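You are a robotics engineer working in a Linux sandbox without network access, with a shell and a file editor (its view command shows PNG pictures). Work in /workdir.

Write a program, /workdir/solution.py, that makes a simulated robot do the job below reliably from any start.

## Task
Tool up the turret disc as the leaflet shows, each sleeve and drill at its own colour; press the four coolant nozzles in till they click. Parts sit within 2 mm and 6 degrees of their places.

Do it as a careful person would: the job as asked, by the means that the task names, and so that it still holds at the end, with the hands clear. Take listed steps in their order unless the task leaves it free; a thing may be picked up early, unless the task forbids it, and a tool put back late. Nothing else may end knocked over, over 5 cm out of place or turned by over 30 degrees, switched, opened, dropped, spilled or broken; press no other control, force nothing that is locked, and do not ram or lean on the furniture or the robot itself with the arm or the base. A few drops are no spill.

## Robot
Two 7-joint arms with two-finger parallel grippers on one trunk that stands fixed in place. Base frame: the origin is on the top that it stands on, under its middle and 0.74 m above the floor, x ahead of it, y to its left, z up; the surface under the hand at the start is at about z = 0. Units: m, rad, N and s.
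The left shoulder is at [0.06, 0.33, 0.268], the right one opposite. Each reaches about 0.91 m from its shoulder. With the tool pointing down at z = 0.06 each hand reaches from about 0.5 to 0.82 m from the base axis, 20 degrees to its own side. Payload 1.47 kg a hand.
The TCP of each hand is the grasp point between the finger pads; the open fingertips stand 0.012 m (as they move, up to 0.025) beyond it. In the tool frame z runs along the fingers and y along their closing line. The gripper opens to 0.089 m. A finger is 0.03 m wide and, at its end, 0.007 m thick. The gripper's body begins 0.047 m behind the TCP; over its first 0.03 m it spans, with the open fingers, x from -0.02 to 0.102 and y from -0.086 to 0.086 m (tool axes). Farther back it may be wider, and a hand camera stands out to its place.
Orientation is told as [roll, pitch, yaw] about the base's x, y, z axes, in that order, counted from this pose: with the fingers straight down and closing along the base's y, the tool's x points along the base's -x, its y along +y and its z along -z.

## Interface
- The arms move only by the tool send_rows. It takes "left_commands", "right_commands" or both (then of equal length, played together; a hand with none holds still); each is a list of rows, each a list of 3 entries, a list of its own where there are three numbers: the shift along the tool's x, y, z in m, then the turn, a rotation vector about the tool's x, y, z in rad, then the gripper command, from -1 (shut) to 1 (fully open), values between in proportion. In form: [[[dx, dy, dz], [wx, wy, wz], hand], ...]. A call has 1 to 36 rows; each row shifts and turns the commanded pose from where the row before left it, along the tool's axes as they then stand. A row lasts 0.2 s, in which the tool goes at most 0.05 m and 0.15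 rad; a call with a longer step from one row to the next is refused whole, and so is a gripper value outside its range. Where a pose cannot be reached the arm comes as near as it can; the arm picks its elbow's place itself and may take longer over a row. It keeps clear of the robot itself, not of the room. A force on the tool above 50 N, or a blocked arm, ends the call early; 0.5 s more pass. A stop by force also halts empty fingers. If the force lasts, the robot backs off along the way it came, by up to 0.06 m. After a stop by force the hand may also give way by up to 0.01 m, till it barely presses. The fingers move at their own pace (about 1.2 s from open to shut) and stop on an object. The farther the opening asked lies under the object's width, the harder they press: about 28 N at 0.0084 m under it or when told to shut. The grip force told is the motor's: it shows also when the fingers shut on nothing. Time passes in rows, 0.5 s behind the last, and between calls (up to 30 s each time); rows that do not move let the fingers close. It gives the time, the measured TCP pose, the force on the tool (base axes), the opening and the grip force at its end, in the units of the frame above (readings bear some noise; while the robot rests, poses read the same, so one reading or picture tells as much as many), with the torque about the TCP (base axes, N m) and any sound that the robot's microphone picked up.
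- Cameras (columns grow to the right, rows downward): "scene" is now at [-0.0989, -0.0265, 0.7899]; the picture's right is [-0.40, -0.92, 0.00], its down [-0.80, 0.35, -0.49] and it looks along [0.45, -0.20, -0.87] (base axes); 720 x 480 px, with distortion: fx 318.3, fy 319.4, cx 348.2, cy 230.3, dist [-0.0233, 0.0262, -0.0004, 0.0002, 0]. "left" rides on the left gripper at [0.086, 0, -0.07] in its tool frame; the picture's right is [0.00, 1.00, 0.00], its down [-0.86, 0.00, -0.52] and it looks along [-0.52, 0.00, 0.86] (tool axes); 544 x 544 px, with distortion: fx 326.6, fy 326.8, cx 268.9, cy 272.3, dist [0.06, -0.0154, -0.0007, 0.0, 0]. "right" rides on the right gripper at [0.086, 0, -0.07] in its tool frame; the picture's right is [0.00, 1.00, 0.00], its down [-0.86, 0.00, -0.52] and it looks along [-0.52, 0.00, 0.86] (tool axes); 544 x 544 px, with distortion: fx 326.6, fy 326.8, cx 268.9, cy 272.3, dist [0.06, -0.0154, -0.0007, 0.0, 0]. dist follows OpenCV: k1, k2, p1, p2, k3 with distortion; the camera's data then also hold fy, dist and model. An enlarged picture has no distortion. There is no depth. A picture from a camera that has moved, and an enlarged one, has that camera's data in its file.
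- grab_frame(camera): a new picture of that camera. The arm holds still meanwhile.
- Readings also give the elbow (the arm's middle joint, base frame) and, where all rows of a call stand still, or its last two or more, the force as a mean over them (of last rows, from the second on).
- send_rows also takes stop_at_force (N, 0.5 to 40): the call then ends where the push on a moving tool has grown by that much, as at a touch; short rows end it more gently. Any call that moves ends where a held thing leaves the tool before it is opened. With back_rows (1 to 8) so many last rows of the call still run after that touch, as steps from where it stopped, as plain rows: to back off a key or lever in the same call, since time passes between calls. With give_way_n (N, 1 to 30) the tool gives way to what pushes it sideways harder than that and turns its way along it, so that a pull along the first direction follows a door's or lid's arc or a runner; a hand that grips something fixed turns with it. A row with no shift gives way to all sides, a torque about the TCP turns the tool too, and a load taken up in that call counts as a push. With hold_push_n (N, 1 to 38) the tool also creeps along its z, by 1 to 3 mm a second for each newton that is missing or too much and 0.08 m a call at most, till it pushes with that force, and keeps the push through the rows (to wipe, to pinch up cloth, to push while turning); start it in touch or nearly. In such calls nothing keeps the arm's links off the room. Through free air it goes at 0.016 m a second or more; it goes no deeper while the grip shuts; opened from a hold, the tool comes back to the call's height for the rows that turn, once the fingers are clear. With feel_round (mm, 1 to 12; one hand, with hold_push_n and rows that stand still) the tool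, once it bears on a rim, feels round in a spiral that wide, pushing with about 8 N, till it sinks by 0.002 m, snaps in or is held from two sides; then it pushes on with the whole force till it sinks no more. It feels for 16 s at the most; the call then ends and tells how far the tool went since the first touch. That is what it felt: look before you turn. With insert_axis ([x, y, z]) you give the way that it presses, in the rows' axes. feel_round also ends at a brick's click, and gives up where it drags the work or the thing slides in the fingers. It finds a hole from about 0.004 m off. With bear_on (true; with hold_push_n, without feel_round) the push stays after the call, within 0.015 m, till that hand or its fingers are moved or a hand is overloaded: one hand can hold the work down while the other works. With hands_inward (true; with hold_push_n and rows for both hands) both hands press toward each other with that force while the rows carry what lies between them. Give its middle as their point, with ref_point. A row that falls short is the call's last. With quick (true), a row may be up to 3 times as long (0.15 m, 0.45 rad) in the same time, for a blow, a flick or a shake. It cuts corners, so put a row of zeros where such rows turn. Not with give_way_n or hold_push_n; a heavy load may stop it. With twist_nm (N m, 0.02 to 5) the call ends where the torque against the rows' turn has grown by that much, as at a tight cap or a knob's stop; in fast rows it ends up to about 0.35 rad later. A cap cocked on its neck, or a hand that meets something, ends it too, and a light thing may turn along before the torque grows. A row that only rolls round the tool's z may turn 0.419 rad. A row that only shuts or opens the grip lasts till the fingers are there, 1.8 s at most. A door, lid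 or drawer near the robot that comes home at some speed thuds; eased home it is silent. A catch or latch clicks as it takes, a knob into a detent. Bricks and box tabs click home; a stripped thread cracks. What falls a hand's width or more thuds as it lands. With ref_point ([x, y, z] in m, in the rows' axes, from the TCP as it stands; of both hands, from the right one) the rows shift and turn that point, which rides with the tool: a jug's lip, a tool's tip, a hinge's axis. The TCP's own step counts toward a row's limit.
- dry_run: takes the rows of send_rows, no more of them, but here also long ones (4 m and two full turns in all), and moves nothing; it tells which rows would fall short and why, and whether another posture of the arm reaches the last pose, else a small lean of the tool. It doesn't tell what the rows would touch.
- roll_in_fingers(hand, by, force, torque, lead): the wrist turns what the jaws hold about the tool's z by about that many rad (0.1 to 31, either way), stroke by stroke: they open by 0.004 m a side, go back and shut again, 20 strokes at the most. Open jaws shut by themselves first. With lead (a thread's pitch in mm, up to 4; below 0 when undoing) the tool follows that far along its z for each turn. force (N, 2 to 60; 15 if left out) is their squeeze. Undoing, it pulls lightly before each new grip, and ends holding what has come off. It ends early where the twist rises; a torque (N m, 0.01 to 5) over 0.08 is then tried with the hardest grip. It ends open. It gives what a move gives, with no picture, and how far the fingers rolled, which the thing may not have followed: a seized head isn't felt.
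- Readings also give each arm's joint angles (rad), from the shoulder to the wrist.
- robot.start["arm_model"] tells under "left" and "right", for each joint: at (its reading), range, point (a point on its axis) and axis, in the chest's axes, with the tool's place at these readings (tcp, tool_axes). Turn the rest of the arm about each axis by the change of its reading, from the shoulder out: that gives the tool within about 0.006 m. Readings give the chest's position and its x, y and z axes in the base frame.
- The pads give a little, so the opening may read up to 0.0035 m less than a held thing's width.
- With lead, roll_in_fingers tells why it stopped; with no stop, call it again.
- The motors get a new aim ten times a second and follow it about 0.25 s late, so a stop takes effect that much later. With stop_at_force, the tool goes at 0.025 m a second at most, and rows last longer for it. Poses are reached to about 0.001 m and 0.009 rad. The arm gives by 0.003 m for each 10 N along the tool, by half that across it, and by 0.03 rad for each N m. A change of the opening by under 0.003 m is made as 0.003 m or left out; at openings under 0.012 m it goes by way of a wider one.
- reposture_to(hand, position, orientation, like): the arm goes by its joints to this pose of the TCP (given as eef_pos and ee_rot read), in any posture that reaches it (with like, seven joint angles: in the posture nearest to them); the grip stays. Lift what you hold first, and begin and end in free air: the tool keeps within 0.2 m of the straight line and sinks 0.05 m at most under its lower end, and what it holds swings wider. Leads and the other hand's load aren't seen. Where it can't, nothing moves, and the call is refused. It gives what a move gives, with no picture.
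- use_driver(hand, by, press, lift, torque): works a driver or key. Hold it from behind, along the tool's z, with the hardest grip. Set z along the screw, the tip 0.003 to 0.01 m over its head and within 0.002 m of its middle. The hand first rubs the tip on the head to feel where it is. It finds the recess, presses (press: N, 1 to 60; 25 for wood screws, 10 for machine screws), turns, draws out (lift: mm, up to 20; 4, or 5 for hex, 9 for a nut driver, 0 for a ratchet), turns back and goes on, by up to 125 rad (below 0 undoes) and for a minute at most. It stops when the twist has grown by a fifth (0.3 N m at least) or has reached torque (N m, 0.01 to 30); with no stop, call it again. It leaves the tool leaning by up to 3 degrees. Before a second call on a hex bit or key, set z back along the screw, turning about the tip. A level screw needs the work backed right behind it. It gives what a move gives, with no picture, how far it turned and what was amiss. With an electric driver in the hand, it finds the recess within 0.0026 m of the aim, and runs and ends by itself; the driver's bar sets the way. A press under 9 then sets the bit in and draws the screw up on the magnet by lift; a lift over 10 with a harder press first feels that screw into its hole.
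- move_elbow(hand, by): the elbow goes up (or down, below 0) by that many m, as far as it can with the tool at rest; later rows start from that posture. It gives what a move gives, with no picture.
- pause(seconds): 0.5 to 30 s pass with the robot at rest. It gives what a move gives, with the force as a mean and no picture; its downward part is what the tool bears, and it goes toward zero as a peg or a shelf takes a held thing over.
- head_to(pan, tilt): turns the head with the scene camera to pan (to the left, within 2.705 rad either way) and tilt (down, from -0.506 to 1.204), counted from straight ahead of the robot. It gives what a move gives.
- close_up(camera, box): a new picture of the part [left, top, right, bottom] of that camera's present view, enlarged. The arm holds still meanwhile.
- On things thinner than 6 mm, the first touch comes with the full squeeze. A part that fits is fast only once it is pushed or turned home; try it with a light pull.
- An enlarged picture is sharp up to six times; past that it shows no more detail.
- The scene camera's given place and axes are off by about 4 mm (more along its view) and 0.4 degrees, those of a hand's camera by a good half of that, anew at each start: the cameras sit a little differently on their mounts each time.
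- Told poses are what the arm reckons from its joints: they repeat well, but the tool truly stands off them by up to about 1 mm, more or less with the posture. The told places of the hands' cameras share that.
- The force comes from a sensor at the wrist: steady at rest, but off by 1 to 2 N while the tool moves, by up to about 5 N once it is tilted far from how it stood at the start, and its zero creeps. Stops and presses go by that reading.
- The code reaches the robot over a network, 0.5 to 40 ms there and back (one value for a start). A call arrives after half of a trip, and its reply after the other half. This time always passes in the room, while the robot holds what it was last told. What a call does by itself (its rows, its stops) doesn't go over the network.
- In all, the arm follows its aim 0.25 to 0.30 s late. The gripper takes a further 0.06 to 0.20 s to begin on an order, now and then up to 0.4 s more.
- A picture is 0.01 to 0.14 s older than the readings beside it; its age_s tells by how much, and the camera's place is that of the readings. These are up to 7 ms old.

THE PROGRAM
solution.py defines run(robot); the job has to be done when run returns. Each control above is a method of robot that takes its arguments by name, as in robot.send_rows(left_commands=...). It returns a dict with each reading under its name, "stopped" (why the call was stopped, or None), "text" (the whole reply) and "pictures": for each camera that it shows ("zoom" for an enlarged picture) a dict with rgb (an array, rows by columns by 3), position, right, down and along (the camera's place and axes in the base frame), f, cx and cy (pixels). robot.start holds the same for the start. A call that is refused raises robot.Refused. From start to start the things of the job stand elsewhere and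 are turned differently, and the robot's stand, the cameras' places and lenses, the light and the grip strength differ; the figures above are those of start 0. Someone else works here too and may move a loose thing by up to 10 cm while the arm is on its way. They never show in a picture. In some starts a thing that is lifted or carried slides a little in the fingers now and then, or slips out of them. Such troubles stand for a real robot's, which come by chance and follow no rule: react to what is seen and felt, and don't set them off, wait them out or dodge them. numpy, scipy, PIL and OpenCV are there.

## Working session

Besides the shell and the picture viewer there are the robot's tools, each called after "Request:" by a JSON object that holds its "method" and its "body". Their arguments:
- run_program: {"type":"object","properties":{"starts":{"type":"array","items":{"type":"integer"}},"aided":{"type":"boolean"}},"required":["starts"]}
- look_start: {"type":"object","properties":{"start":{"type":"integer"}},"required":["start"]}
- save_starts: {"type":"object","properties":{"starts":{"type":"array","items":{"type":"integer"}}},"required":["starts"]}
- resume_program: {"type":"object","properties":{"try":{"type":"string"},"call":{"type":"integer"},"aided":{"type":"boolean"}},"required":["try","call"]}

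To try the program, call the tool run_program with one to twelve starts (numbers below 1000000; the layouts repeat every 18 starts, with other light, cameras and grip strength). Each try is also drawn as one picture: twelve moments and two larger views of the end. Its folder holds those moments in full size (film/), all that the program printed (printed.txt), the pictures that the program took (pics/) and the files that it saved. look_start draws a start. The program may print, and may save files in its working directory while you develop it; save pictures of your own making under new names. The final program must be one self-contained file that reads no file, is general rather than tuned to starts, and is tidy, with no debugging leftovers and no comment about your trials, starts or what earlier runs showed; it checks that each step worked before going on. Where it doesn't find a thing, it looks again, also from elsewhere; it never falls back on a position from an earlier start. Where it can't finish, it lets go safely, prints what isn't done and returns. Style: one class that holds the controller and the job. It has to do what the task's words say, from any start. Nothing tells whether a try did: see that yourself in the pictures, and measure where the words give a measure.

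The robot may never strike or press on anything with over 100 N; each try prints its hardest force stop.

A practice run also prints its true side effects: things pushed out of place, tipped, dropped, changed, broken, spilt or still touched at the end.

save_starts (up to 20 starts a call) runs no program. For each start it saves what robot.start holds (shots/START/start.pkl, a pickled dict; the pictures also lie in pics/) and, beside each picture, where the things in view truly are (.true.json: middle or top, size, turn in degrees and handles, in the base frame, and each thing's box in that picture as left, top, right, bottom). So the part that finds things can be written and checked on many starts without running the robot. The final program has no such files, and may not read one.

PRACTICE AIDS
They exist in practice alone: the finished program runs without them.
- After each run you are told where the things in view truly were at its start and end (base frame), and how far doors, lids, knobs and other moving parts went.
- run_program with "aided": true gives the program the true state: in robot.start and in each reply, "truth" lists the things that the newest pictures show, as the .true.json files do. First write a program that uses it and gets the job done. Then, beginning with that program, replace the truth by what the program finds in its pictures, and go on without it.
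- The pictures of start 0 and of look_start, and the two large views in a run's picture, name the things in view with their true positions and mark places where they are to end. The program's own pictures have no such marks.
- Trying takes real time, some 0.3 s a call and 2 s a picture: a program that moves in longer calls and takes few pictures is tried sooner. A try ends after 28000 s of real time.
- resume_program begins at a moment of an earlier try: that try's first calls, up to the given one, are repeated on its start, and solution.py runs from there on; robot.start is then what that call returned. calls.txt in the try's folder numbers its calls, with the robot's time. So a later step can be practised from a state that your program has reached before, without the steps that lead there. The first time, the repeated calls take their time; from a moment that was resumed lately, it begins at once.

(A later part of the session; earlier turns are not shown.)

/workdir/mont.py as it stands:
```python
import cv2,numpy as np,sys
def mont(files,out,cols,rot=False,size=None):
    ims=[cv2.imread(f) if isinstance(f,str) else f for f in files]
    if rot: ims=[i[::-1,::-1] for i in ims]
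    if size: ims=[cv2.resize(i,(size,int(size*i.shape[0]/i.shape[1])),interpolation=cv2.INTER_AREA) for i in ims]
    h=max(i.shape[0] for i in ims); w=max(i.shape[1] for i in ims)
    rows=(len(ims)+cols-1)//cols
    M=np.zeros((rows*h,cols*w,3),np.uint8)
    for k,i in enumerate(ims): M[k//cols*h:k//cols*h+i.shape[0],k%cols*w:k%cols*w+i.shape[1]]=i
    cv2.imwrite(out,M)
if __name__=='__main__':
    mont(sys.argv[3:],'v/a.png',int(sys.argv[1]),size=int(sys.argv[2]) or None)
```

```bash
cd /workdir && sed -n 328,620p job.py
```

```text
    @staticmethod
    def straight(start, goal, pitch=0.03):
        turn = step_of(inverse(start) @ goal)[3:]
        shift = goal[:3, 3] - start[:3, 3]
        count = int(max(np.linalg.norm(shift) / pitch, np.linalg.norm(turn) / 0.1)) + 1
        return [frame(start[:3, 3] + shift * share, start[:3, :3] @ Rotation.from_rotvec(turn * share).as_matrix())
                for share in np.arange(1, count + 1) / count]

    def follow(self, poses):
        stopped = self.send(poses + poses[-1:])
        self.check_hold(stopped)
        if stopped:
            raise Trouble(f"a move ended early ({stopped})")

    def shift_to(self, goal, pitch=0.03):
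        self.follow(self.straight(self.aim[self.hand], goal, pitch))

    def set_opening(self, opening):
        self.opening[self.hand] = float(np.clip(opening, 0, OPEN))
        self.stay()

    def polar(self, pose, hand=None):
        """Bearing and distance from the shoulder, height, twist from that bearing, and tilt."""
        x, y = pose[:2, 3] - self.shoulder[hand or self.hand][:2]
        bearing = np.arctan2(y, x)
        return np.array([bearing, np.hypot(x, y), pose[2, 3], (yaw_of(pose) - bearing) % (2 * PI),
                         np.arctan2(pose[2, 0], -pose[2, 2])])

    def polar_now(self):
        place = self.polar(self.aim[self.hand])
        wrist = self.readings[self.hand + "_joint angles"][6]
        twist = PI - wrist if self.hand == "right" else PI + wrist
        place[3] = twist + wrapped(place[3] - twist)
        return place

    def from_polar(self, place):
        bearing, distance, z, twist, tilt = place
        x, y = self.shoulder[self.hand][:2] + distance * np.array([np.cos(bearing), np.sin(bearing)])
        return frame((x, y, z), tool_axes(bearing + twist, tilt))

    def sweep(self, places):
        poses = []
        for a, b in zip(places, places[1:]):
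            change = np.asarray(b) - a
            length = np.linalg.norm(change[:3] * (max(a[1], b[1]), 1, 1))
            count = int(max(length / 0.04, np.hypot(change[0] + change[3], change[4]) / 0.14)) + 1
            poses += [self.from_polar(a + change * (i + 1) / count) for i in range(count)]
        return poses

    def in_reach(self, poses, keep=()):
        """Asks the robot whether it could pass these poses, thinned out but for those to keep."""
        spread = np.linspace(0, len(poses) - 1, min(len(poses), 35 - len(keep))).round().astype(int)
        rows = self.rows_through(poses[i] for i in sorted({*spread, *keep, len(poses) - 1}))
        try:
            text = self.robot.dry_run(**rows)["text"]
        except self.robot.Refused:
            return False
        if "fall short" in text:
            self.note(text)
        return "fall short" not in text

    def stretch(self, pose, hand=None):
        """About how far the wrist is from the shoulder."""
        arm = moved(pose, (0, 0, -0.247)) - self.shoulder[hand or self.hand]
        along = arm @ pose[:3, 2]
        return np.hypot(along, np.linalg.norm(arm - along * pose[:3, 2]) - 0.076)

    @staticmethod
    def slack(part, in_hand):
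        """How far a part may yet slide down in the fingers."""
        tips = moved(inverse(in_hand), (0, 0, fingertip(part.shape.width)))[2]
        return max(part.shape.tips + part.shape.hold - tips, 0.002)

    def outline(self, opening, part=None, in_hand=None):
        """Points all over the gripper and the part in it, also where that may slide to, in the tool frame."""
        points = [box_points(box, 0.008 if box[5] > -0.035 else 0.02) for box in gripper_boxes(opening)]
        if part:
            body = np.vstack([part.shape.corners, part.shape.edges[::4, :3]])
            points += [moved(in_hand, body), moved(in_hand, body - (0, 0, self.slack(part, in_hand)))]
        return np.vstack(points)

    def clearance(self, poses, points, without=()):
        """The least gap between those points, carried through the poses, and all that stands about."""
        cloud = np.vstack([moved(pose, points) for pose in poses])
        least = min(cloud[:, 2].min(), 0.03)
        for thing in [*self.fixtures.values(), *self.parts, *self.columns]:
            if thing is self.held or thing.pose is None or any(thing is other for other in without):
                continue
            corners = moved(thing.pose, thing.shape.corners)
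            near = cloud[((cloud > corners.min(0) - least) & (cloud < corners.max(0) + least)).all(1)]
            if len(near):
                local = moved(inverse(thing.pose), near)
                least = min([least] + [(local @ p[:, :3].T + p[:, 3]).max(1).min() for p in thing.shape.planes])
            if least <= 0:
                break
        return least

    def routes(self, start, goal, points, without=()):
        """Clear ways between two polar places, lowest first."""
        ends = min(self.clearance([self.from_polar(place)], points, without) for place in (start, goal))
        need = min(0.018, 0.8 * ends)
        low = max(start[2], goal[2])
        for rise, pull in itertools.product((0, 0.03, 0.06, 0.1, 0.15, 0.22), (False, True)):
            over = [np.r_[place[:2], low + rise, place[3:]] for place in (start, goal)]
            if pull:
                for place in over:
                    place[1] = np.clip(place[1], 0.27, 0.55)
            poses = self.sweep([start, *over, goal])
            if max(map(self.stretch, poses)) < 0.648 and self.clearance(poses, points, without) >= need:
                yield poses

    def try_travel(self, goal):
        points = self.outline(self.width(), self.held, self.in_hand)
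        for poses in itertools.islice(self.routes(self.polar_now(), self.polar(goal), points), 4):
            if self.in_reach(poses):
                self.follow(poses + [goal])
                return True
        return False

    def travel(self, goal):
        if not self.try_travel(goal):
            raise Trouble("there is no clear way")

    def rise(self):
        """Lifts the hand over everything on the table."""
        start = self.polar_now()
        if start[2] < 0.33:
            top = np.r_[start[0], np.clip(start[1], 0.27, 0.55), 0.35, start[3:]]
            self.follow(self.sweep([start, start + (0, 0, 0.02, 0, 0), top]))

    def side(self):
        return 1 if self.hand == "left" else -1

    def park(self):
        self.rise()
        start = self.polar_now()
        self.follow(self.sweep([start, np.array([self.side(), 0.33, 0.38, np.clip(start[3], 1, 2 * PI - 1), 0])]))

    def use(self, hand):
        """Makes this the working hand, with the other one out of its way."""
        if hand != self.hand:
            self.park()
            self.hand = hand
        if hand not in self.calibrated:
            self.calibrate()

    # ------------------------------------------------------------ seeing

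    def look(self, points=None):
        """A picture of the whole view, or enlarged round these points."""
        lens, tool = self.lens[self.hand], self.tool()
        size = lens["rgb"].shape[0]
        view = Record(eye=tool @ self.mount[self.hand], f=lens["f"], centre=np.array([lens["cx"], lens["cy"]]),
                      tool=tool, opening=self.width())
        box = [0, 0, size, size]
        if points is not None:
            uv = np.clip(project(view, points), 0, size)
            side = int(np.clip(np.ptp(uv, axis=0).max(), size / 5, size))
            left, top = np.clip((uv.min(0) + uv.max(0) - side) / 2, 0, size - side).astype(int)
            box = [int(left), int(top), int(left) + side, int(top) + side]
        picture = self.robot.close_up(camera=self.hand, box=box)["pictures"]["zoom"]
        view.f, view.centre = picture["f"], np.array([picture["cx"], picture["cy"]])
        view.rgb = picture["rgb"].astype(np.float32)
        view.image = cv2.GaussianBlur(view.rgb, (0, 0), 0.7) * (120 / max(np.percentile(view.rgb, 75), 20))
        return view

    @staticmethod
    def around(pose, half, z0=0.0, z1=0.0):
        return moved(pose, prism(polygon(half, 8), z0, z1))

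    def unhidden(self, view, points):
        """Which points lie in the picture with nothing known before them."""
        uv = project(view, points)
        seen = ((uv > 6) & (uv < len(view.rgb) - 7)).all(1)
        blinds = [(view.tool, [box_planes(box) for box in gripper_boxes(view.opening)[:-1]], 0.0015)]
        blinds += [(thing.pose, thing.shape.planes, -0.0002) for thing in [*self.fixtures.values(), *self.parts]
                   if thing.pose is not None]
        for pose, solids, margin in blinds:
            eye, local = moved(inverse(pose), view.eye[:3, 3]), moved(inverse(pose), points)
            nearly = 1 - 0.002 / np.linalg.norm(local - eye, axis=1)
            for planes in solids:
                outside = planes[:, :3] @ eye + planes[:, 3] - margin
                rate = (local - eye) @ planes[:, :3].T
                cross = -outside / np.where(np.abs(rate) < 1e-9, 1e-9, rate)
                enter = np.where(rate < 0, cross, 0).max(1)
                leave = np.minimum(np.where(rate >= 0, cross, 1).min(1), nearly)
                seen &= enter >= leave
        return seen

    def edges_in(self, view, things):
        """The edges and the sides of turned sections that this view shows of the things."""
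        found = []
        for thing in things:
            eye = moved(inverse(thing.pose), view.eye[:3, 3])
            edges = [thing.shape.edges]
            for r0, z0, r1, z1 in thing.shape.turned:
                share = (r0 + (r1 - r0) * (eye[2] - z0) / (z1 - z0)) / max(np.hypot(*eye[:2]), 1e-6)
                for sign in (-1, 1) if abs(share) < 0.9 else ():
                    angle = np.arctan2(eye[1], eye[0]) + sign * np.arccos(share)
                    out = np.array([np.cos(angle), np.sin(angle)])
                    edges.append(line_edge((*out * r0, z0), (*out * r1, z1)))
            edges = np.vstack(edges)
            found.append(np.c_[moved(thing.pose, edges[:, :3]), edges[:, 3:] @ thing.pose[:3, :3].T])
        edges = np.vstack(found)
        return edges[self.unhidden(view, edges[:, :3])]

    @staticmethod
    def linearise(view, edges, pivot):
        """Where the edges lie in the picture, their normals, and how they move with a nudge about the pivot."""
        uv = project(view, edges[:, :3])
        along = project(view, edges[:, :3] + 1e-4 * edges[:, 3:]) - uv
        normal = along[:, ::-1] * (1, -1) / np.linalg.norm(along, axis=1, keepdims=True)
        local = moved(inverse(pivot), edges[:, :3])
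        slopes = [(project(view, moved(pivot @ nudge(step), local)) - uv) / 1e-5 for step in 1e-5 * np.eye(6)]
        return uv, normal, np.stack(slopes, -1)

    def scan(self, view, edges, pivot, span):
        """The nudge within the span that lays the edges on most contrast, from coarse to fine."""
        edges = edges[::len(edges) // 350 + 1]
        best, span = np.zeros(6), np.array(span, float)
        while True:
            pose = pivot @ nudge(best)
            change = pose @ inverse(pivot)
            uv, normal, slopes = self.linearise(
                view, np.c_[moved(change, edges[:, :3]), edges[:, 3:] @ change[:3, :3].T], pose)
            pixels = span * np.sqrt((slopes ** 2).sum(1).mean(0))
            scale = 1.0
            while np.prod(2 * np.round(pixels / scale) + 1) > 5000:
                scale *= 1.2
            counts = np.round(pixels / scale).astype(int)
            pitch = span / np.maximum(counts, 1)
            steps = np.array(list(itertools.product(*[range(-n, n + 1) for n in counts]))) * pitch
            small = cv2.GaussianBlur(view.image, (0, 0), 0.7 * scale)
            dx, dy = (cv2.Sobel(small, -1, *order) * scale / 8 for order in ((1, 0), (0, 1)))
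            tensor = np.dstack([(dx * dx).sum(2), (dx * dy).sum(2), (dy * dy).sum(2)])
            xx, xy, yy = sample(tensor, uv + np.einsum("nij,kj->kni", slopes, steps)).transpose(2, 0, 1)
            across = xx * normal[:, 0] ** 2 + 2 * xy * normal[:, 0] * normal[:, 1] + yy * normal[:, 1] ** 2
            across, along = np.sqrt(np.abs(across)), np.sqrt(np.abs(xx + yy - across))
            score = (np.maximum(across - 1.5 * along, 0) / (across + 5)).mean(1)
            best = step_of(nudge(best) @ nudge(steps[score.argmax()]))
            if scale == 1.0:
                return best
            span = np.where(counts > 0, np.minimum(1.6 * pitch, 0.7 * span), span)

    @staticmethod
    def offsets(view, uv, normal, window):
        """For each edge point, how far along its normal the picture has an edge, and whether it has one."""
        steps = np.arange(-window - 1, window + 1.01, 0.5)
        line = uv[:, None] + normal[:, None] * steps[:, None]
        aside = normal[:, None, ::-1] * (1, -1)
        profile = sum(sample(view.image, line + shift * aside) for shift in (-1.5, 0, 1.5)) / 3
        contrast = np.linalg.norm(profile[:, 2:] - profile[:, :-2], axis=2)
        before, here, after = contrast[:, :-2], contrast[:, 1:-1], contrast[:, 2:]
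        peaks = np.where((here >= before) & (here > after), here, 0)
        index = np.arange(len(uv)), peaks.argmax(1)
        between = 0.5 * (before - after)[index] / np.minimum((before - 2 * here + after)[index], -1e-6)
        return steps[2:-2][index[1]] + 0.5 * np.clip(between, -1, 1), peaks[index] > 3.5

    def fit(self, view, things, pivot, span, doubt):
        """Moves the things as one onto their edges in the view; gives the share of edges that agree.

        span is how far to search, doubt how far each of the six freedoms is likely to be off,
        both about the pivot.
        """
        def shift(step):
            change = pivot @ nudge(step) @ inverse(pivot)
            for thing in things:
                thing.pose = change @ thing.pose
            return change @ pivot

        edges = self.edges_in(view, things)
        if len(edges) < 25:
            return 0.0
        total = self.scan(view, edges, pivot, span)
        pivot = shift(total)
        for window in (3.0, 2.0, 1.5, 1.5):
            edges = self.edges_in(view, things)
            if len(edges) < 25:
                return 0.0
            uv, normal, slopes = self.linearise(view, edges, pivot)
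            offset, found = self.offsets(view, uv, normal, window)
            rates, step = np.einsum("ni,nij->nj", normal, slopes), np.zeros(6)
            for _ in range(5):
                weighted = rates.T * found / (1 + ((offset - rates @ step) / (0.3 * window)) ** 2)
                stiff = 1 / np.square(doubt)
                step = np.linalg.solve(weighted @ rates + np.diag(stiff), weighted @ offset - stiff * total)
            total = total + step
            pivot = shift(step)
        agree = float((found & (np.abs(offset - rates @ step) < 1.0)).mean())
        self.note("fit", things[0].name, len(edges), round(agree, 2), np.round(total * 1000, 2))
        return agree
```

```bash
cd /workdir && sed -n 620,895p job.py
```

```text
    def group(self, fixture):
        return [fixture] + [part for part in self.parts if part.on is fixture]

    def fit_or_keep(self, view, things, pivot, span, doubt, enough):
        before = [thing.pose for thing in things]
        if self.fit(view, things, pivot, span, doubt) >= enough:
            return True
        for thing, pose in zip(things, before):
            thing.pose = pose
        return False

    def relocate(self, fixture, pose):
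        change = pose @ inverse(fixture.pose)
        for thing in self.group(fixture):
            thing.pose = change @ thing.pose

    def measure(self, view, fixture, local, span=0.004, enough=0.35):
        """Measures a fixture with all that is on it, best at a place given in its own frame."""
        turn = 0.002 if fixture.name == "disc" and span < 0.01 else min(0.12, 8 * span)
        yaw = yaw_of(fixture.pose @ local)
        good = self.fit_or_keep(view, self.group(fixture), fixture.pose @ local, (span, span, 0, 0, 0, turn),
                                (2 * span, 2 * span, 0.001, 0.002, 0.002, turn), enough)
        at = fixture.pose @ local
        self.relocate(fixture, upright(*at[:3, 3], yaw if turn < 0.01 else yaw_of(at)) @ inverse(local))
        return good

    # ------------------------------------------------------------ finding the things

    @staticmethod
    def pattern(name, pitch):
        """How a fixture looks from above, and the height at which to compare it."""
        half, z = {"disc": ((0.1, 0.1), HUB_TOP), "rack": ((0.07, 0.135), 0.032),
                   "block": ((0.065, 0.145), BLOCK_TOP)}.get(name, ((0.06, 0.15), 0.052))
        x, y = np.meshgrid(*[np.arange(-round(h / pitch), round(h / pitch) + 1) * pitch for h in half])
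        image = np.full((*x.shape, 3), PAINT["steel" if name == "disc" else "table"], np.float32)

        def spot(centre, radius, paint):
            image[np.hypot(x - centre[0], y - centre[1]) < radius] = PAINT[paint]

        if name == "disc":
            spot((0, 0), 0.073, "hub")
            for number in range(1, 9):
                spot(station_pose(number)[:2, 3], 0.01, "hole")
            for colour, number in COLOUR_STATIONS.items():
                spot(station_pose(number, NOZZLE_CIRCLE)[:2, 3], 0.013, colour)
        elif name in CARRIERS:
            image[(abs(x) < 0.04) & (abs(y) < 0.13)] = PAINT["carrier"]
            for slot, kind in zip(CARRIER_SLOTS, CARRIERS[name]):
                spot((0, slot), 0.017 if kind == "stopper" else 0.024, kind)
        else:
            image[(abs(x) < (0.05 if name == "rack" else 0.035)) & (abs(y) < 0.115)] = PAINT["wood"]
            for slot, colour in zip(RACK_SLOTS, SLEEVES):
                if name == "rack":
                    spot((SLEEVE_ROW, slot), 0.017, colour)
                else:
                    spot((0, slot), 0.007, "print")
        return cv2.GaussianBlur(colour_features(image), (0, 0), 1.0), z

    def spot_fixture(self, view, name):
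        """The best match of a fixture's colours in a wide view: its likeness and pose."""
        pitch = 0.006
        pattern, z = self.pattern(name, pitch)
        features = cv2.GaussianBlur(colour_features(view.rgb), (0, 0), 2.0)
        features -= np.median(features, axis=(0, 1))
        middle = view.eye[:3, 3] + view.eye[:3, 2] * (z - view.eye[2, 3]) / view.eye[2, 2]
        grid = np.stack(np.meshgrid(*[np.arange(-0.54, 0.541, pitch)] * 2, [0.0]), -1)[:, :, 0]
        best = (-1.0, None)
        for yaw in np.arange(0, 2 * PI, PI / 30):
            plane = upright(*middle, yaw)
            uv = project(view, moved(plane, grid)).astype(np.float32)
            above = cv2.remap(features, uv[..., 0], uv[..., 1], cv2.INTER_LINEAR)
            above += np.random.default_rng(0).normal(0, 0.04, above.shape).astype(np.float32)
            _, likeness, _, (column, line) = cv2.minMaxLoc(cv2.matchTemplate(above, pattern, cv2.TM_CCOEFF_NORMED))
            if likeness > best[0]:
                x, y, _ = moved(plane, grid[line + pattern.shape[0] // 2, column + pattern.shape[1] // 2])
                best = (likeness, upright(x, y, 0, yaw))
        return best

    def spot_leaflet(self, views):
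        """The leaflet's pose, from its eight drawings; it faces the robot from behind the disc."""
        across, up = (g.ravel() for g in np.meshgrid(np.linspace(-0.2, 0.2, 33), np.linspace(0.03, 0.85, 19)))
        inked = np.hypot((across % 0.102 - 0.051) / 0.046, np.minimum(abs(up - 0.2), abs(up - 0.64)) / 0.135) < 1
        ink = inked * np.where((across > 0) & (up < 0.4) | (across < -0.1) & (up > 0.4), 1.0, 0.55)
        face = np.c_[across, -0.094 + 0.15 * up, 0.262 * up]
        shades = [cv2.GaussianBlur(colour_features(view.rgb)[..., 0], (0, 0), 3.0) for view in views]

        def likeness(poses):
            cloud = np.array([moved(pose, face) for pose in poses])
            scores = []
            for view, shade in zip(views, shades):
                uv = project(view, cloud)
                seen = ((uv > 0) & (uv < len(shade))).all(2) & (uv[..., 1] < 0.6 * len(shade))
                count = np.maximum(seen.sum(1, keepdims=True), 1)
                a, b = ((v - (v * seen).sum(1, keepdims=True) / count) * seen for v in (-sample(shade, uv)[..., 0], ink))
                scores.append((a * b).sum(1) / np.sqrt((a * a).sum(1) * (b * b).sum(1) + 1e-6) * seen.mean(1) ** 0.5)
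            return np.max(scores, 0)

        best = self.fixtures["disc"].pose @ upright(-0.26, 0, 0, PI / 2)
        for shift, turn, count in ((0.18, 0.5, 9), (0.02, 0.06, 4)):
            shifts = np.linspace(-shift, shift, 2 * count + 1)
            poses = [best @ upright(x, y, 0, yaw) for x in shifts for y in shifts[2:-2] for yaw in np.linspace(-turn, turn, 9)]
            scores = likeness(poses)
            best = poses[scores.argmax()]
        return scores.max(), best

    def stock(self, name, pose):
        """Enters a fixture with the parts that it holds."""
        fixture = self.fixtures[name] = Record(name=name, shape=self.shapes[name], pose=pose, inspected=False)
        slots = []
        if name in CARRIERS:
            slots = [(kind, upright(0, y, CARRIER_TOP)) for kind, y in zip(CARRIERS[name], CARRIER_SLOTS)]
        elif name == "rack":
            slots = [("nozzle", upright(NOZZLE_ROW, y, RACK_TOP)) for y in RACK_SLOTS]
            slots += [(colour + " sleeve", upright(SLEEVE_ROW, y, RACK_TOP)) for colour, y in zip(SLEEVES, RACK_SLOTS)]
        elif name == "block":
            slots = [("green drill", upright(0, y, DRILL_FOOT)) for y in RACK_SLOTS]
        self.parts += [Record(name=kind, shape=self.shapes[kind], pose=pose @ slot, on=fixture, home=fixture, slot=slot)
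                       for kind, slot in slots]

    def survey_views(self):
        """Wide views from above: first where the hands work, then farther round."""
        stops = [("left", -0.6, 0.42), ("right", -0.9, 0.42), ("right", -0.1, 0.42), ("right", 0.7, 0.42),
                 ("right", 0.5, 0.25), ("right", -0.4, 0.25), ("right", 0.2, 0.52), ("left", -1.0, 0.3),
                 ("left", 0.1, 0.42), ("left", 0.9, 0.42)]
        for hand, bearing, distance in stops:
            if hand != self.hand:
                self.park()
                self.hand = hand
            self.rise()
            self.follow(self.sweep([self.polar_now(), np.array([bearing, distance, 0.46, PI / 2, 0.2])]))
            yield self.look()

    def survey(self):
        names = ["disc", "rack", "block", *CARRIERS]
        best, views = {name: (0.0, None) for name in names}, []
        self.hand = "left"
        for view in self.survey_views():
            views.append(view)
            for name in names:
                found = self.spot_fixture(view, name)
                self.note("spot", name, round(found[0], 2), np.round(step_of(found[1]), 3)[[0, 1, 5]])
                best[name] = max(best[name], found, key=lambda match: match[0])
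            if len(views) >= 4 and min(likeness for likeness, _ in best.values()) > 0.7:
                break
        missing = [name for name in names if best[name][0] < 0.55]
        if missing:
            raise Trouble("not found: " + ", ".join(missing))
        for name in names:
            self.stock(name, best[name][1])
        likeness, pose = self.spot_leaflet(views)
        self.note("leaflet", likeness, np.round(step_of(pose), 3))
        if likeness > 0.3:
            self.stock("leaflet", pose)

    def view_from(self, point, distance, yaws, tilt=0.0):
        """Brings the camera to face a point, with the first of these tool yaws that can be had."""
        mount = self.mount[self.hand]
        for yaw in yaws:
            axes = tool_axes(yaw, tilt)
            goal = frame(point - axes @ moved(mount, (0, -0.1 * distance, distance)), axes)
            place = self.polar(goal)
            if (0.25 < place[3] < 2 * PI - 0.25 and place[1] > 0.18 and self.stretch(goal) < 0.635
                    and self.clearance([goal], self.outline(self.width())) > 0.02 and self.try_travel(goal)):
                return True
        return False

    def inspect(self, fixture):
        """Measures a fixture from nearby, seen across its length, and tells its sleeves or drills by colour."""
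        top = upright(z=fixture.shape.top)
        across = yaw_of(fixture.pose)
        bearing = self.polar(fixture.pose)[0]
        yaws = sorted((across + turn for turn in np.arange(8) * PI / 4),
                      key=lambda yaw: 3 * abs(np.sin(yaw - across)) - np.cos(yaw - bearing))
        for yaw in yaws:
            if not self.view_from(moved(fixture.pose, top[:3, 3]), 0.32, [yaw]):
                continue
            half_x, half_y = np.add(fixture.shape.half, 0.025)
            view = self.look(moved(fixture.pose @ top, level(rectangle(-half_x, half_x, -half_y, half_y), 0)))
            if self.measure(view, fixture, top, 0.02) and self.tell_colours(view, fixture):
                fixture.inspected = True
                return
        raise Trouble(f"the {fixture.name} could not be measured")

    def tell_colours(self, view, fixture):
        kind = {"rack": "sleeve", "block": "drill"}.get(fixture.name)
        if not kind or fixture.inspected:
            return True
        parts = [part for part in self.group(fixture) if part.name.endswith(kind)]
        features = colour_features(view.rgb)
        bright = features[features[..., 0] > np.percentile(features[..., 0], 70)]
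        grey = np.median(bright[:, 1:], axis=0)
        misfit = []
        for part in parts:
            spots = level(polygon(0.013, 12), FLANGE)
            if kind == "drill":
                toward = moved(inverse(part.pose), view.eye[:3, 3])[:2]
                spots = np.array([(*toward * 0.0065 / np.linalg.norm(toward), z) for z in (0.042, 0.043, 0.044)])
            tint = np.median(sample(features, project(view, moved(part.pose, spots))), axis=0)[1:] - grey
            wanted = np.array([colour_features(PAINT[colour])[1:] for colour in DRILLS])
            misfit.append(np.abs(wrapped(np.arctan2(*wanted.T) - np.arctan2(*tint))))
        order = linear_sum_assignment(misfit)[1]
        self.note("colours", np.round(misfit, 2).tolist())
        if np.array(misfit)[range(len(parts)), order].max() > 0.6:
            return False
        for part, index in zip(parts, order):
            part.name = f"{list(DRILLS)[index]} {kind}"
            part.shape = self.shapes[part.name]
        return True

    def calibrate(self):
        """Finds how the camera sits on the hand, from views of the disc with the wrist turned."""
        disc = self.fixtures["disc"]
        top = upright(z=HUB_TOP)
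        self.inspect(disc)
        marks = level(np.vstack([polygon(0.09, 8), polygon(0.045, 4)]), HUB_TOP)
        centre = self.polar(disc.pose)
        records = []
        for height, twist, tilt in ((0.30, 0.6, 0.3), (0.19, 0.6, 0), (0.19, 2.3, 0), (0.19, 4.0, 0), (0.19, 5.7, 0),
                                    (0.30, 5.7, 0), (0.30, 4.0, 0.3), (0.30, 2.3, 0)):
            goal = self.from_polar((centre[0], min(centre[1], 0.6), height, twist, tilt))
            if self.clearance([goal], self.outline(self.width())) < 0.02 or not self.try_travel(goal):
                continue
            view = self.look(self.around(disc.pose @ top, 0.11))
            things = self.group(disc)
            before = [thing.pose for thing in things]
            if self.fit(view, things, disc.pose @ top, (0.008, 0.008, 0, 0, 0, 0.03), [0.01] * 3 + [0.03] * 3) > 0.4:
                shown = marks[self.unhidden(view, moved(disc.pose, marks))]
                records.append((view, shown, project(view, moved(disc.pose, shown))))
            for thing, pose in zip(things, before):
                thing.pose = pose
        if len(records) < 3:
            raise Trouble("the camera could not be calibrated")
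        mount = self.mount[self.hand]
        doubt = np.array([0.002] * 3 + [0.005] * 3 + [0.02, 0.02, 0.0006, 0.002, 0.002, 0.1])

        def misfit(x):
            errors = [x / doubt]
            for view, shown, uv in records:
                view.eye = view.tool @ mount @ nudge(x[:6])
                errors.append((project(view, moved(pose @ nudge(x[6:]), shown)) - uv).ravel() / view.f / 0.002)
            return np.concatenate(errors)

        pose = upright(*disc.pose[:2, 3], 0, yaw_of(disc.pose))
        result = least_squares(misfit, np.zeros(12), x_scale=doubt)
        self.note("calibrated", len(records), np.round(result.x * 1000, 2), np.round(result.fun[12:].std(), 3))
        self.mount[self.hand] = mount @ nudge(result.x[:6])
        self.relocate(disc, pose @ nudge(result.x[6:] * (1, 1, 1, 0, 0, 1)))
        self.calibrated.add(self.hand)

    # ------------------------------------------------------------ handling a part

    @staticmethod
    def grasp(part, turn, tilt):
        """The tool's pose in the part's frame."""
        axes = tool_axes(turn, tilt)
        tips = np.array([0, 0, part.shape.tips + 0.015 * abs(np.sin(tilt))])
        return frame(tips - axes[:, 2] * fingertip(part.shape.width), axes)

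    @staticmethod
    def jaw_gap(part):
        return part.shape.width + (0.007 if part.name in BIT_ENDS else 0.012)

    def strain(self, pose):
        """How ill a pose suits the arm; infinite where it cannot be had."""
        _, distance, _, twist, _ = self.polar(pose)
        wrist = np.linalg.norm((moved(pose, (0, 0, -0.2)) - self.shoulder[self.hand])[:2])
        stretch = max(self.stretch(pose), self.stretch(raised(pose, 0.07)))
        if stretch > 0.646 or wrist < 0.15 or abs(twist - PI) > PI - 0.15:
            return np.inf
        return (max(stretch - 0.62, 0) * 60 + max(0.2 - wrist, 0) * 30 + max(abs(twist - PI) - 2.4, 0)
                + max(0.24 - distance, 0) * 15 * max(np.cos(twist), 0))

    def options(self, part, seat):
        """Ways to take the part and to set it on its seat, the best first: (grasp, turn on the seat)."""
        def cost(pose):
```

```bash
cd /workdir && ./lg 020_start2 | tail -70
```

```text
[111s c72 v17] press [-0.9 -0.5 -4.1] [-0.2  0.5 15.9] True
[112s c73 v17] pushed True [ 0.16 -0.3   0.22  2.    2.   -1.05]
[114s c76 v18] fit disc 650 0.67 [ 0.07 -0.15 -0.11  3.21 -0.84 -1.19]
[114s c76 v18] fit nozzle 163 0.9 [ -0.23   0.     0.5   14.57 -14.71  -0.  ]
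[114s c76 v18] sits 0.9 [ -0.2   0.    0.5  14.6 -14.7  -0. ]
[114s c77 v18] ===== nozzle right [-0.79  0.45  0.06  4.95  0.  ] [0.53 0.29 0.11 4.97 0.  ]
[119s c80 v19] fit rack 586 0.77 [ 0.2  -0.01 -0.29  2.09  1.76  0.39]
[119s c80 v19] fit nozzle 164 0.87 [ 0.07 -0.07 -0.    0.   -0.    0.  ]
[123s c82 v19] down None [0.2 0.2 0.4] [ 0.13 -0.13  0.09  0.    2.    0.51]
[124s c83 v19] shut 0.0148 27.9 [0.1 0.2 0.2] [ 0.18 -0.04  0.19  0.    2.    0.51]
[131s c87 v20] fit disc 744 0.63 [-0.12  0.09  0.09 -0.62 -0.02 -0.31]
[131s c88 v21] fit nozzle 112 0.75 [ 0.02  0.14 -0.38  1.56 -5.29  0.01]
[131s c88 v21] held 0.75 [ 0.1  0.1  0.4 -4.  -3.8 -0. ]
[134s c90 v21] lower stopped in row 7 (ri [-0.1  0.  -0.1] [-0.41  0.33 -5.56  1.56  1.71 -0.28]
[135s c91 v21] press [-0.1  0.   0. ] [ 1.  -0.6  3.8] False
[136s c92 v21] press [-0.1  0.  -0.1] [-1.1 -1.5  9.1] False
[137s c93 v21] press [-0.3  0.  -0.4] [ 0.3 -1.7 11.9] False
[138s c94 v21] press [-0.5  0.  -1.6] [-0.4 -0.3 14.2] False
[139s c95 v21] proud 4.0
[145s c99 v21] lower stopped in row 6 (ri [-0.5  0.5  1. ] [ 0.06  0.92 -3.59 -4.    3.    0.6 ]
[146s c100 v21] press [-0.4 -0.6 -0.4] [ 0.5 -0.8  3. ] False
[147s c101 v21] press [-0.2 -0.5 -0.5] [ 0.1 -0.8  7. ] False
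[148s c102 v21] press [ 0.2 -0.4 -0.6] [ 0.7 -0.4 10.6] False
[149s c103 v21] press [ 0.9 -0.4 -0.8] [ 0.9 -0.1 14. ] False
[150s c104 v21] press [ 0.   0.4 -1.2] [ 0.8  0.  17.3] False
[151s c105 v21] press [-0.8 -1.1 -4.3] [-0.5 -0.7 16.8] True
[153s c106 v21] pushed True [-0.16 -1.27  0.41  0.    0.   -1.41]
[155s c109 v22] fit disc 750 0.67 [-0.09  0.08  0.09  1.71 -0.93 -0.01]
[155s c109 v22] fit nozzle 164 0.82 [ 0.07  0.01 -0.07  4.37 -2.3   0.  ]
[155s c109 v22] sits 0.82 [ 0.1  0.  -0.1  4.4 -2.3 -0. ]
[155s c110 v22] ===== nozzle right [-0.71  0.49  0.06  4.87  0.  ] [ 0.22  0.34  0.11  4.76 -0.  ]
[160s c113 v23] fit rack 563 0.76 [-0.18 -0.26  0.27  0.87  1.96 -1.34]
[160s c113 v23] fit nozzle 164 0.87 [ 0.06 -0.04  0.    0.   -0.   -0.  ]
[164s c115 v23] down None [-0.4  0.3  0. ] [ 0.09 -0.06  0.26  2.   -2.   -3.84]
[165s c116 v23] shut 0.0148 27.2 [-0.5  0.3  0.2] [ 0.09 -0.06  0.46  2.   -2.   -3.84]
[171s c120 v24] fit disc 488 0.74 [ 0.16  0.11 -0.19  0.63  1.42 -0.12]
[171s c121 v25] fit nozzle 112 0.75 [-0.18  0.14 -0.17  0.18 -5.76 -0.  ]
[171s c121 v25] held 0.75 [ 0.3  0.   0.2 -3.  -4.9  0. ]
[174s c123 v25] lower stopped in row 7 (ri [-0.9  0.2  0.6] [-0.36  0.18 -6.61  3.18 -0.76 -0.55]
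[176s c124 v25] press [-0.2  0.   0. ] [0.5 0.5 2.8] False
[176s c125 v25] press [-0.1  0.  -0.4] [-0.9  0.5  6.6] False
[177s c126 v25] press [-0.2  0.  -0.8] [-1.5 -1.  10.7] False
[178s c127 v25] press [-0.4 -0.1 -1.1] [-1.2 -0.6 14.2] False
[180s c129 v26] fit nozzle 112 0.76 [-0.06 -0.    0.09  0.22  2.53  0.  ]
[180s c129 v26] held 0.76 [ 0.  -0.  -0.1  1.1  2.3 -0. ]
[180s c129 v26] proud 5.8
[182s c131 v27] fit disc 476 0.75 [-0.01 -0.15  0.16  0.52  1.11  0.23]
[182s c132 v28] fit nozzle 112 0.75 [ 0.04 -0.   -0.07  0.12 -1.97  0.  ]
[182s c132 v28] held 0.75 [-0.   0.   0.1 -1.1 -1.6  0. ]
[185s c134 v28] lower stopped in row 8 (ri [-0.5 -0.1  0.7] [-0.28  0.12 -6.23  3.53 -0.2   0.45]
[186s c135 v28] press [-0.2  0.1  0. ] [ 0.3 -1.4  3.3] False
[187s c136 v28] press [-0.2  0.  -0.4] [-0.9  0.4  6.8] False
[188s c137 v28] press [-0.2  0.  -0.6] [-0.6  1.3 10.4] False
[189s c138 v28] press [-0.3  0.  -0.9] [-1.   0.2 14.2] False
[191s c140 v29] fit nozzle 112 0.77 [0.01 0.01 0.   0.05 1.47 0.  ]
[191s c140 v29] held 0.77 [-0.   0.  -0.   0.7  1.3 -0. ]
[191s c140 v29] proud 5.9
[193s c142 v30] fit disc 475 0.74 [ 0.07  0.03 -0.2   0.41  1.96  0.29]
[193s c143 v31] fit nozzle 112 0.77 [ 0.03 -0.01 -0.06  0.21 -1.78  0.  ]
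[193s c143 v31] held 0.77 [-0.   0.   0.1 -1.1 -1.4  0. ]
[196s c145 v31] lower stopped in row 6 (ri [-0.2 -0.1  0. ] [-0.18  0.07 -7.88  0.79 -2.51 -0.55]
[197s c146 v31] press [-0.1  0.1 -0.4] [ 0.5 -1.5  3. ] False
[198s c147 v31] press [-0.2  0.  -1.2] [0.1 0.4 5.6] False
[199s c148 v31] press [-0.2  0.1 -1.9] [-1.6  0.1  9. ] False
[200s c149 v31] press [-0.3  0.1 -2. ] [-2.2 -1.2 12.4] False
[201s c150 v31] press [-0.4  0.1 -2.3] [-1.8 -0.5 15.7] False
[202s c152 v32] fit nozzle 112 0.78 [-0.04  0.01  0.05  0.31 -0.65  0.  ]
[202s c152 v32] held 0.78 [ 0.  -0.  -0.1 -0.6 -0.4 -0. ]
[202s c152 v32] proud 5.7
[204s c153 v32] real time 262.01374316215515 cpu 14.014120243
```

```bash
cd /workdir && ./lg 020_start4 | tail -45
```

```text
[148s c106 v21] press [ 0.3  0.  -0.8] [ 0.7  0.  14.7] False
[149s c107 v21] press [-0.8 -0.4 -3.7] [ 0.3 -0.1 13.9] True
[150s c108 v21] pushed True [-0.1  -1.41  1.33  2.    2.   -0.46]
[153s c111 v22] fit disc 750 0.72 [ 0.13 -0.33  0.16 -1.01  0.43  0.57]
[153s c111 v22] fit nozzle 164 0.86 [-0.07  0.03  0.21  1.6  -3.11 -0.  ]
[153s c111 v22] sits 0.86 [-0.1  0.   0.2  1.6 -3.1  0. ]
[153s c112 v22] ===== nozzle right [-0.71  0.45  0.06  5.05  0.  ] [ 0.21  0.34  0.11  5.28 -0.  ]
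[158s c115 v23] fit rack 562 0.74 [ 0.12  0.1  -0.14  0.44  1.7  -0.46]
[158s c115 v23] fit nozzle 165 0.81 [ 0.05 -0.01  0.   -0.   -0.   -0.  ]
[161s c117 v23] down None [-0.2 -0.3  0. ] [ 0.12 -0.55 -0.19 -4.   -0.    0.15]
[162s c118 v23] shut 0.0148 28.3 [ 0.  -0.1  0.2] [ 0.12 -0.55 -0.29 -4.   -0.    0.15]
[168s c122 v24] fit disc 538 0.75 [-0.27  0.21 -0.16 -0.56  2.41  0.93]
[168s c123 v25] fit nozzle 111 0.77 [ 0.14  0.09 -0.13  0.37 -0.63 -0.  ]
[168s c123 v25] held 0.77 [-0.1  0.1  0.1 -0.6 -0.4 -0. ]
[171s c125 v25] lower stopped in row 7 (ri [-0.1 -0.4  0.8] [-0.06  0.14 -6.3  -0.63 -0.62 -2.67]
[172s c126 v25] press [-0.1  0.   0. ] [-1.1  1.9  3.7] False
[173s c127 v25] press [-0.1  0.  -0.3] [-1.4  0.3  7.3] False
[174s c128 v25] press [-0.1  0.1 -0.7] [-0.7  0.6 10.3] False
[175s c129 v25] press [-0.2  0.2 -1.1] [-0.7 -0.7 14.2] False
[176s c131 v26] fit nozzle 111 0.8 [ 0.07 -0.01 -0.08  0.22 -0.86  0.  ]
[176s c131 v26] held 0.8 [-0.1  0.   0.1 -0.6 -0.6 -0. ]
[176s c131 v26] proud 5.4
[178s c133 v27] fit disc 533 0.75 [-0.16 -0.11  0.14 -1.04  2.48 -0.08]
[178s c134 v28] fit nozzle 111 0.77 [-0.05 -0.    0.07  0.15  0.85  0.  ]
[178s c134 v28] held 0.77 [ 0.  -0.  -0.1  0.3  0.8  0. ]
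[182s c136 v28] lower stopped in row 7 (ri [ 0.3 -0.3  0.8] [-0.07  0.39 -5.87 -0.25  0.36 -1.66]
[183s c137 v28] press [-0.2  0.   0. ] [0.5 0.6 3.2] False
[184s c138 v28] press [-0.2  0.  -0.3] [-1.2  0.5  7.1] False
[185s c139 v28] press [-0.4  0.1 -0.5] [-0.8  0.8 10.3] False
[186s c140 v28] press [-0.4  0.1 -1. ] [-3.   0.3 15. ] False
[187s c142 v29] fit nozzle 112 0.8 [ 0.14  0.01 -0.15 -0.09 -1.26 -0.  ]
[187s c142 v29] held 0.8 [-0.1  0.1  0.2 -0.6 -1.1 -0. ]
[187s c142 v29] proud 5.1
[189s c144 v30] fit disc 539 0.76 [ 0.3   0.18 -0.16 -1.1   2.33  1.07]
[189s c145 v31] fit nozzle 111 0.78 [-0.12 -0.01  0.15 -0.07  2.09 -0.  ]
[189s c145 v31] held 0.78 [ 0.1 -0.1 -0.1  1.1  1.8  0. ]
[192s c147 v31] lower stopped in row 6 (ri [0.  0.3 1.3] [ 0.23  0.36 -6.14 -0.41  2.2  -1.66]
[193s c148 v31] press [ 0.  -0.1  0. ] [-0.9  1.7  3.5] False
[194s c149 v31] press [-0.1 -0.1 -0.2] [-1.3  0.4  7. ] False
[195s c150 v31] press [-0.2 -0.3 -0.7] [-0.6  0.1  9.6] False
[196s c151 v31] press [-0.1 -0.3 -1.1] [-3.  -0.2 14.4] False
[197s c153 v32] fit nozzle 111 0.78 [ 0.1  -0.   -0.14 -0.54  1.45  0.  ]
[197s c153 v32] held 0.78 [-0.1  0.1  0.1  1.2  1.   0. ]
[197s c153 v32] proud 5.2
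[199s c154 v32] real time 253.49067163467407 cpu 13.908519426
```

```bash
cd /workdir && python3 show.py 020_start2 24 25r 26r 26 29r 32r && grep -n "press\|lower\|proud\|pushed\|=====" runs/020_start0/log.txt | head -70 | cut -c1-150
```

```text
34:[74s c44 v14] ===== nozzle right [-1.24  0.28  0.05  5.49 -0.  ] [0.28 0.26 0.1  5.22 0.  ]
42:[92s c57 v17] lower stopped in row 6 (ri [ 0.4 -0.4  1. ] [ 0.04 -0.12 -6.1   1.46  2.49  3.69]
43:[93s c58 v17] press [0.  0.1 0. ] [ 0.1 -1.7  3.6] False
44:[94s c59 v17] press [ 0.   0.  -0.4] [-1.4 -0.1  7.2] False
45:[95s c60 v17] press [-0.1 -0.2 -0.8] [-1.2  0.8 11. ] False
46:[96s c61 v17] press [ 0.  -0.2 -1.6] [-0.9 -1.4 13.3] False
47:[96s c62 v17] press [-0.1  0.2 -2.3] [-2.2 -1.8 16.3] False
48:[98s c63 v17] proud 3.8
49:[103s c67 v17] lower stopped in row 6 (ri [0.7 0.3 0.9] [-0.48 -0.39 -3.87 -4.   -0.    1.06]
50:[104s c68 v17] press [ 0.   0.2 -0.1] [0.3 0.3 3. ] False
51:[105s c69 v17] press [ 0.2  0.4 -0.3] [ 0.5 -1.2  6.6] False
52:[106s c70 v17] press [ 0.3  0.2 -0.3] [-0.3  0.  10.3] False
53:[107s c71 v17] press [ 0.4  0.  -0.5] [ 0.2  0.1 13.4] False
54:[108s c72 v17] press [ 0.5  0.2 -0.5] [ 0.3 -0.5 16.8] False
55:[108s c73 v17] press [ 0.5  0.1 -1. ] [ 0.5 -0.4 20.3] False
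56:[109s c74 v17] press [-0.7 -0.3 -4. ] [-1.1  0.5 19.6] True
57:[111s c75 v17] pushed True [-0.2  -0.96 -0.17 -4.   -0.    1.06]
61:[113s c79 v18] ===== nozzle right [-1.06  0.3   0.05  5.31 -0.  ] [ 0.53  0.29  0.1   5.49 -0.  ]
69:[131s c92 v21] lower stopped in row 8 (ri [ 0.3 -0.2 -0.2] [ 0.03 -0.03 -5.72 -3.56 -2.58  1.97]
70:[132s c93 v21] press [0.2 0.3 0. ] [-1.6 -0.1  4.7] False
71:[133s c94 v21] press [ 0.   0.1 -0.1] [-0.8  0.7  7.8] False
72:[134s c95 v21] press [ 0.1  0.2 -0.7] [-2.2  0.1 11.6] False
73:[135s c96 v21] press [-0.1  0.2 -1.5] [-0.8  0.1 13.8] False
74:[136s c97 v21] press [-0.2  0.3 -2. ] [-0.1 -2.3 16.4] False
75:[137s c98 v21] proud 3.7
76:[143s c102 v21] lower stopped in row 6 (ri [-0.3 -0.2  0.8] [-0.14  0.37 -3.43  4.    0.    1.44]
77:[144s c103 v21] press [-0.3 -0.2 -0.1] [ 1.6 -0.2  2.5] False
78:[145s c104 v21] press [ 0.1  0.1 -0.2] [ 0.9 -0.2  6.2] False
79:[146s c105 v21] press [ 0.4 -0.3 -0.4] [1.4 0.7 9.3] False
80:[146s c106 v21] press [ 1.2  0.1 -0.6] [ 0.8  1.  12.6] False
81:[147s c107 v21] press [ 0.9  0.8 -0.6] [ 1.2  0.7 15.8] False
82:[148s c108 v21] press [ 0.4 -0.4 -3.3] [-0.1  0.2  0.4] True
83:[149s c109 v21] pushed True [-0.63  0.09 -0.03 -2.99 -9.    1.43]
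87:[152s c113 v22] ===== nozzle right [-0.91  0.33  0.06  5.15  0.  ] [ 0.22  0.34  0.11  5.28 -0.  ]
95:[170s c126 v25] lower stopped in row 6 (ri [-0.3 -0.1  1.2] [-0.17 -0.08 -6.48 -1.81 -3.93 -1.11]
96:[170s c127 v25] press [ 0.   0.  -0.1] [-1.7 -0.4  3.9] False
97:[171s c128 v25] press [-0.1  0.  -0.4] [-0.8  0.2  6.5] False
98:[172s c129 v25] press [-0.1  0.  -1. ] [-0.8 -1.1  9.9] False
99:[173s c130 v25] press [-0.2 -0.1 -1.4] [-2.3  0.5 14.2] False
102:[174s c132 v26] proud 5.3
106:[180s c137 v28] lower stopped in row 8 (ri [-0.3 -0.5  1.3] [ 0.1   0.24 -6.07  0.54 -3.11 -1.14]
107:[181s c138 v28] press [0.1 0.  0. ] [-1.7 -0.2  3.8] False
108:[182s c139 v28] press [-0.1 -0.1 -0.4] [-1.   0.4  6.4] False
109:[183s c140 v28] press [-0.1 -0.1 -0.6] [-0.8 -1.  10.1] False
110:[184s c141 v28] press [-0.2 -0.2 -0.9] [-1.1 -0.6 13.4] False
111:[185s c142 v28] press [-0.4  0.  -2.2] [-2.6 -0.8 16.5] False
112:[186s c143 v28] proud 3.9
113:[191s c147 v28] lower stopped in row 6 (ri [0.1 0.5 1. ] [-0.47  0.7  -3.74 -2.    0.   -0.81]
114:[192s c148 v28] press [-0.5  0.3  0. ] [0.7 0.1 2.8] False
115:[193s c149 v28] press [-0.2  0.3 -0.1] [-0.3 -0.3  6.6] False
116:[194s c150 v28] press [ 0.1  0.2 -0.3] [0.2 0.3 9.5] False
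117:[195s c151 v28] press [ 0.5  0.5 -0.4] [ 0.3 -0.3 12.6] False
118:[196s c152 v28] press [ 0.6  0.2 -0.4] [ 1.  -0.2 15.4] False
119:[197s c153 v28] press [ 1.1 -0.1 -0.8] [ 1.2  0.  20.1] False
120:[198s c154 v28] press [ 1.2 -0.7 -1. ] [ 1.1 -0.3 22. ] False
121:[199s c155 v28] press [-0.8 -0.3 -3.9] [-0.9 -1.1  0.7] True
122:[200s c156 v28] pushed True [ -0.11   0.07   0.16 -18.    -9.99  -0.9 ]
126:[202s c160 v29] ===== nozzle right [-0.78  0.36  0.05  5.03 -0.  ] [ 0.42  0.36  0.1   5.07 -0.  ]
134:[220s c173 v32] lower stopped in row 8 (ri [ 0.2 -0.3  0.2] [ 0.02 -0.34 -5.68 -9.28 -4.16 -3.96]
135:[221s c174 v32] press [0.  0.1 0. ] [-2.  -0.8  4.8] False
136:[222s c175 v32] press [-0.1  0.  -0.1] [-1.7 -0.6  7.9] False
137:[223s c176 v32] press [-0.2 -0.1 -0.5] [-0.7 -0.4 10.4] False
138:[224s c177 v32] press [-0.2 -0.3 -1.4] [-1.9 -0.8 13.3] False
139:[225s c178 v32] press [-0.4 -0.4 -1.8] [-0.8 -0.4 15.5] False
140:[226s c179 v32] proud 3.9
141:[231s c183 v32] lower stopped in row 6 (ri [-0.4 -0.4  0.8] [-0.5   0.85 -4.02 -4.   -1.99 -2.94]
142:[232s c184 v32] press [-0.5 -0.2 -0.2] [0.7 0.2 2.5] False
143:[233s c185 v32] press [-0.4 -0.1 -0.3] [0.  0.1 6.1] False
144:[234s c186 v32] press [-0.2  0.1 -0.5] [0.6 0.1 9.6] False
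145:[235s c187 v32] press [ 0.   0.1 -0.8] [ 0.3  1.  12.8] False
```

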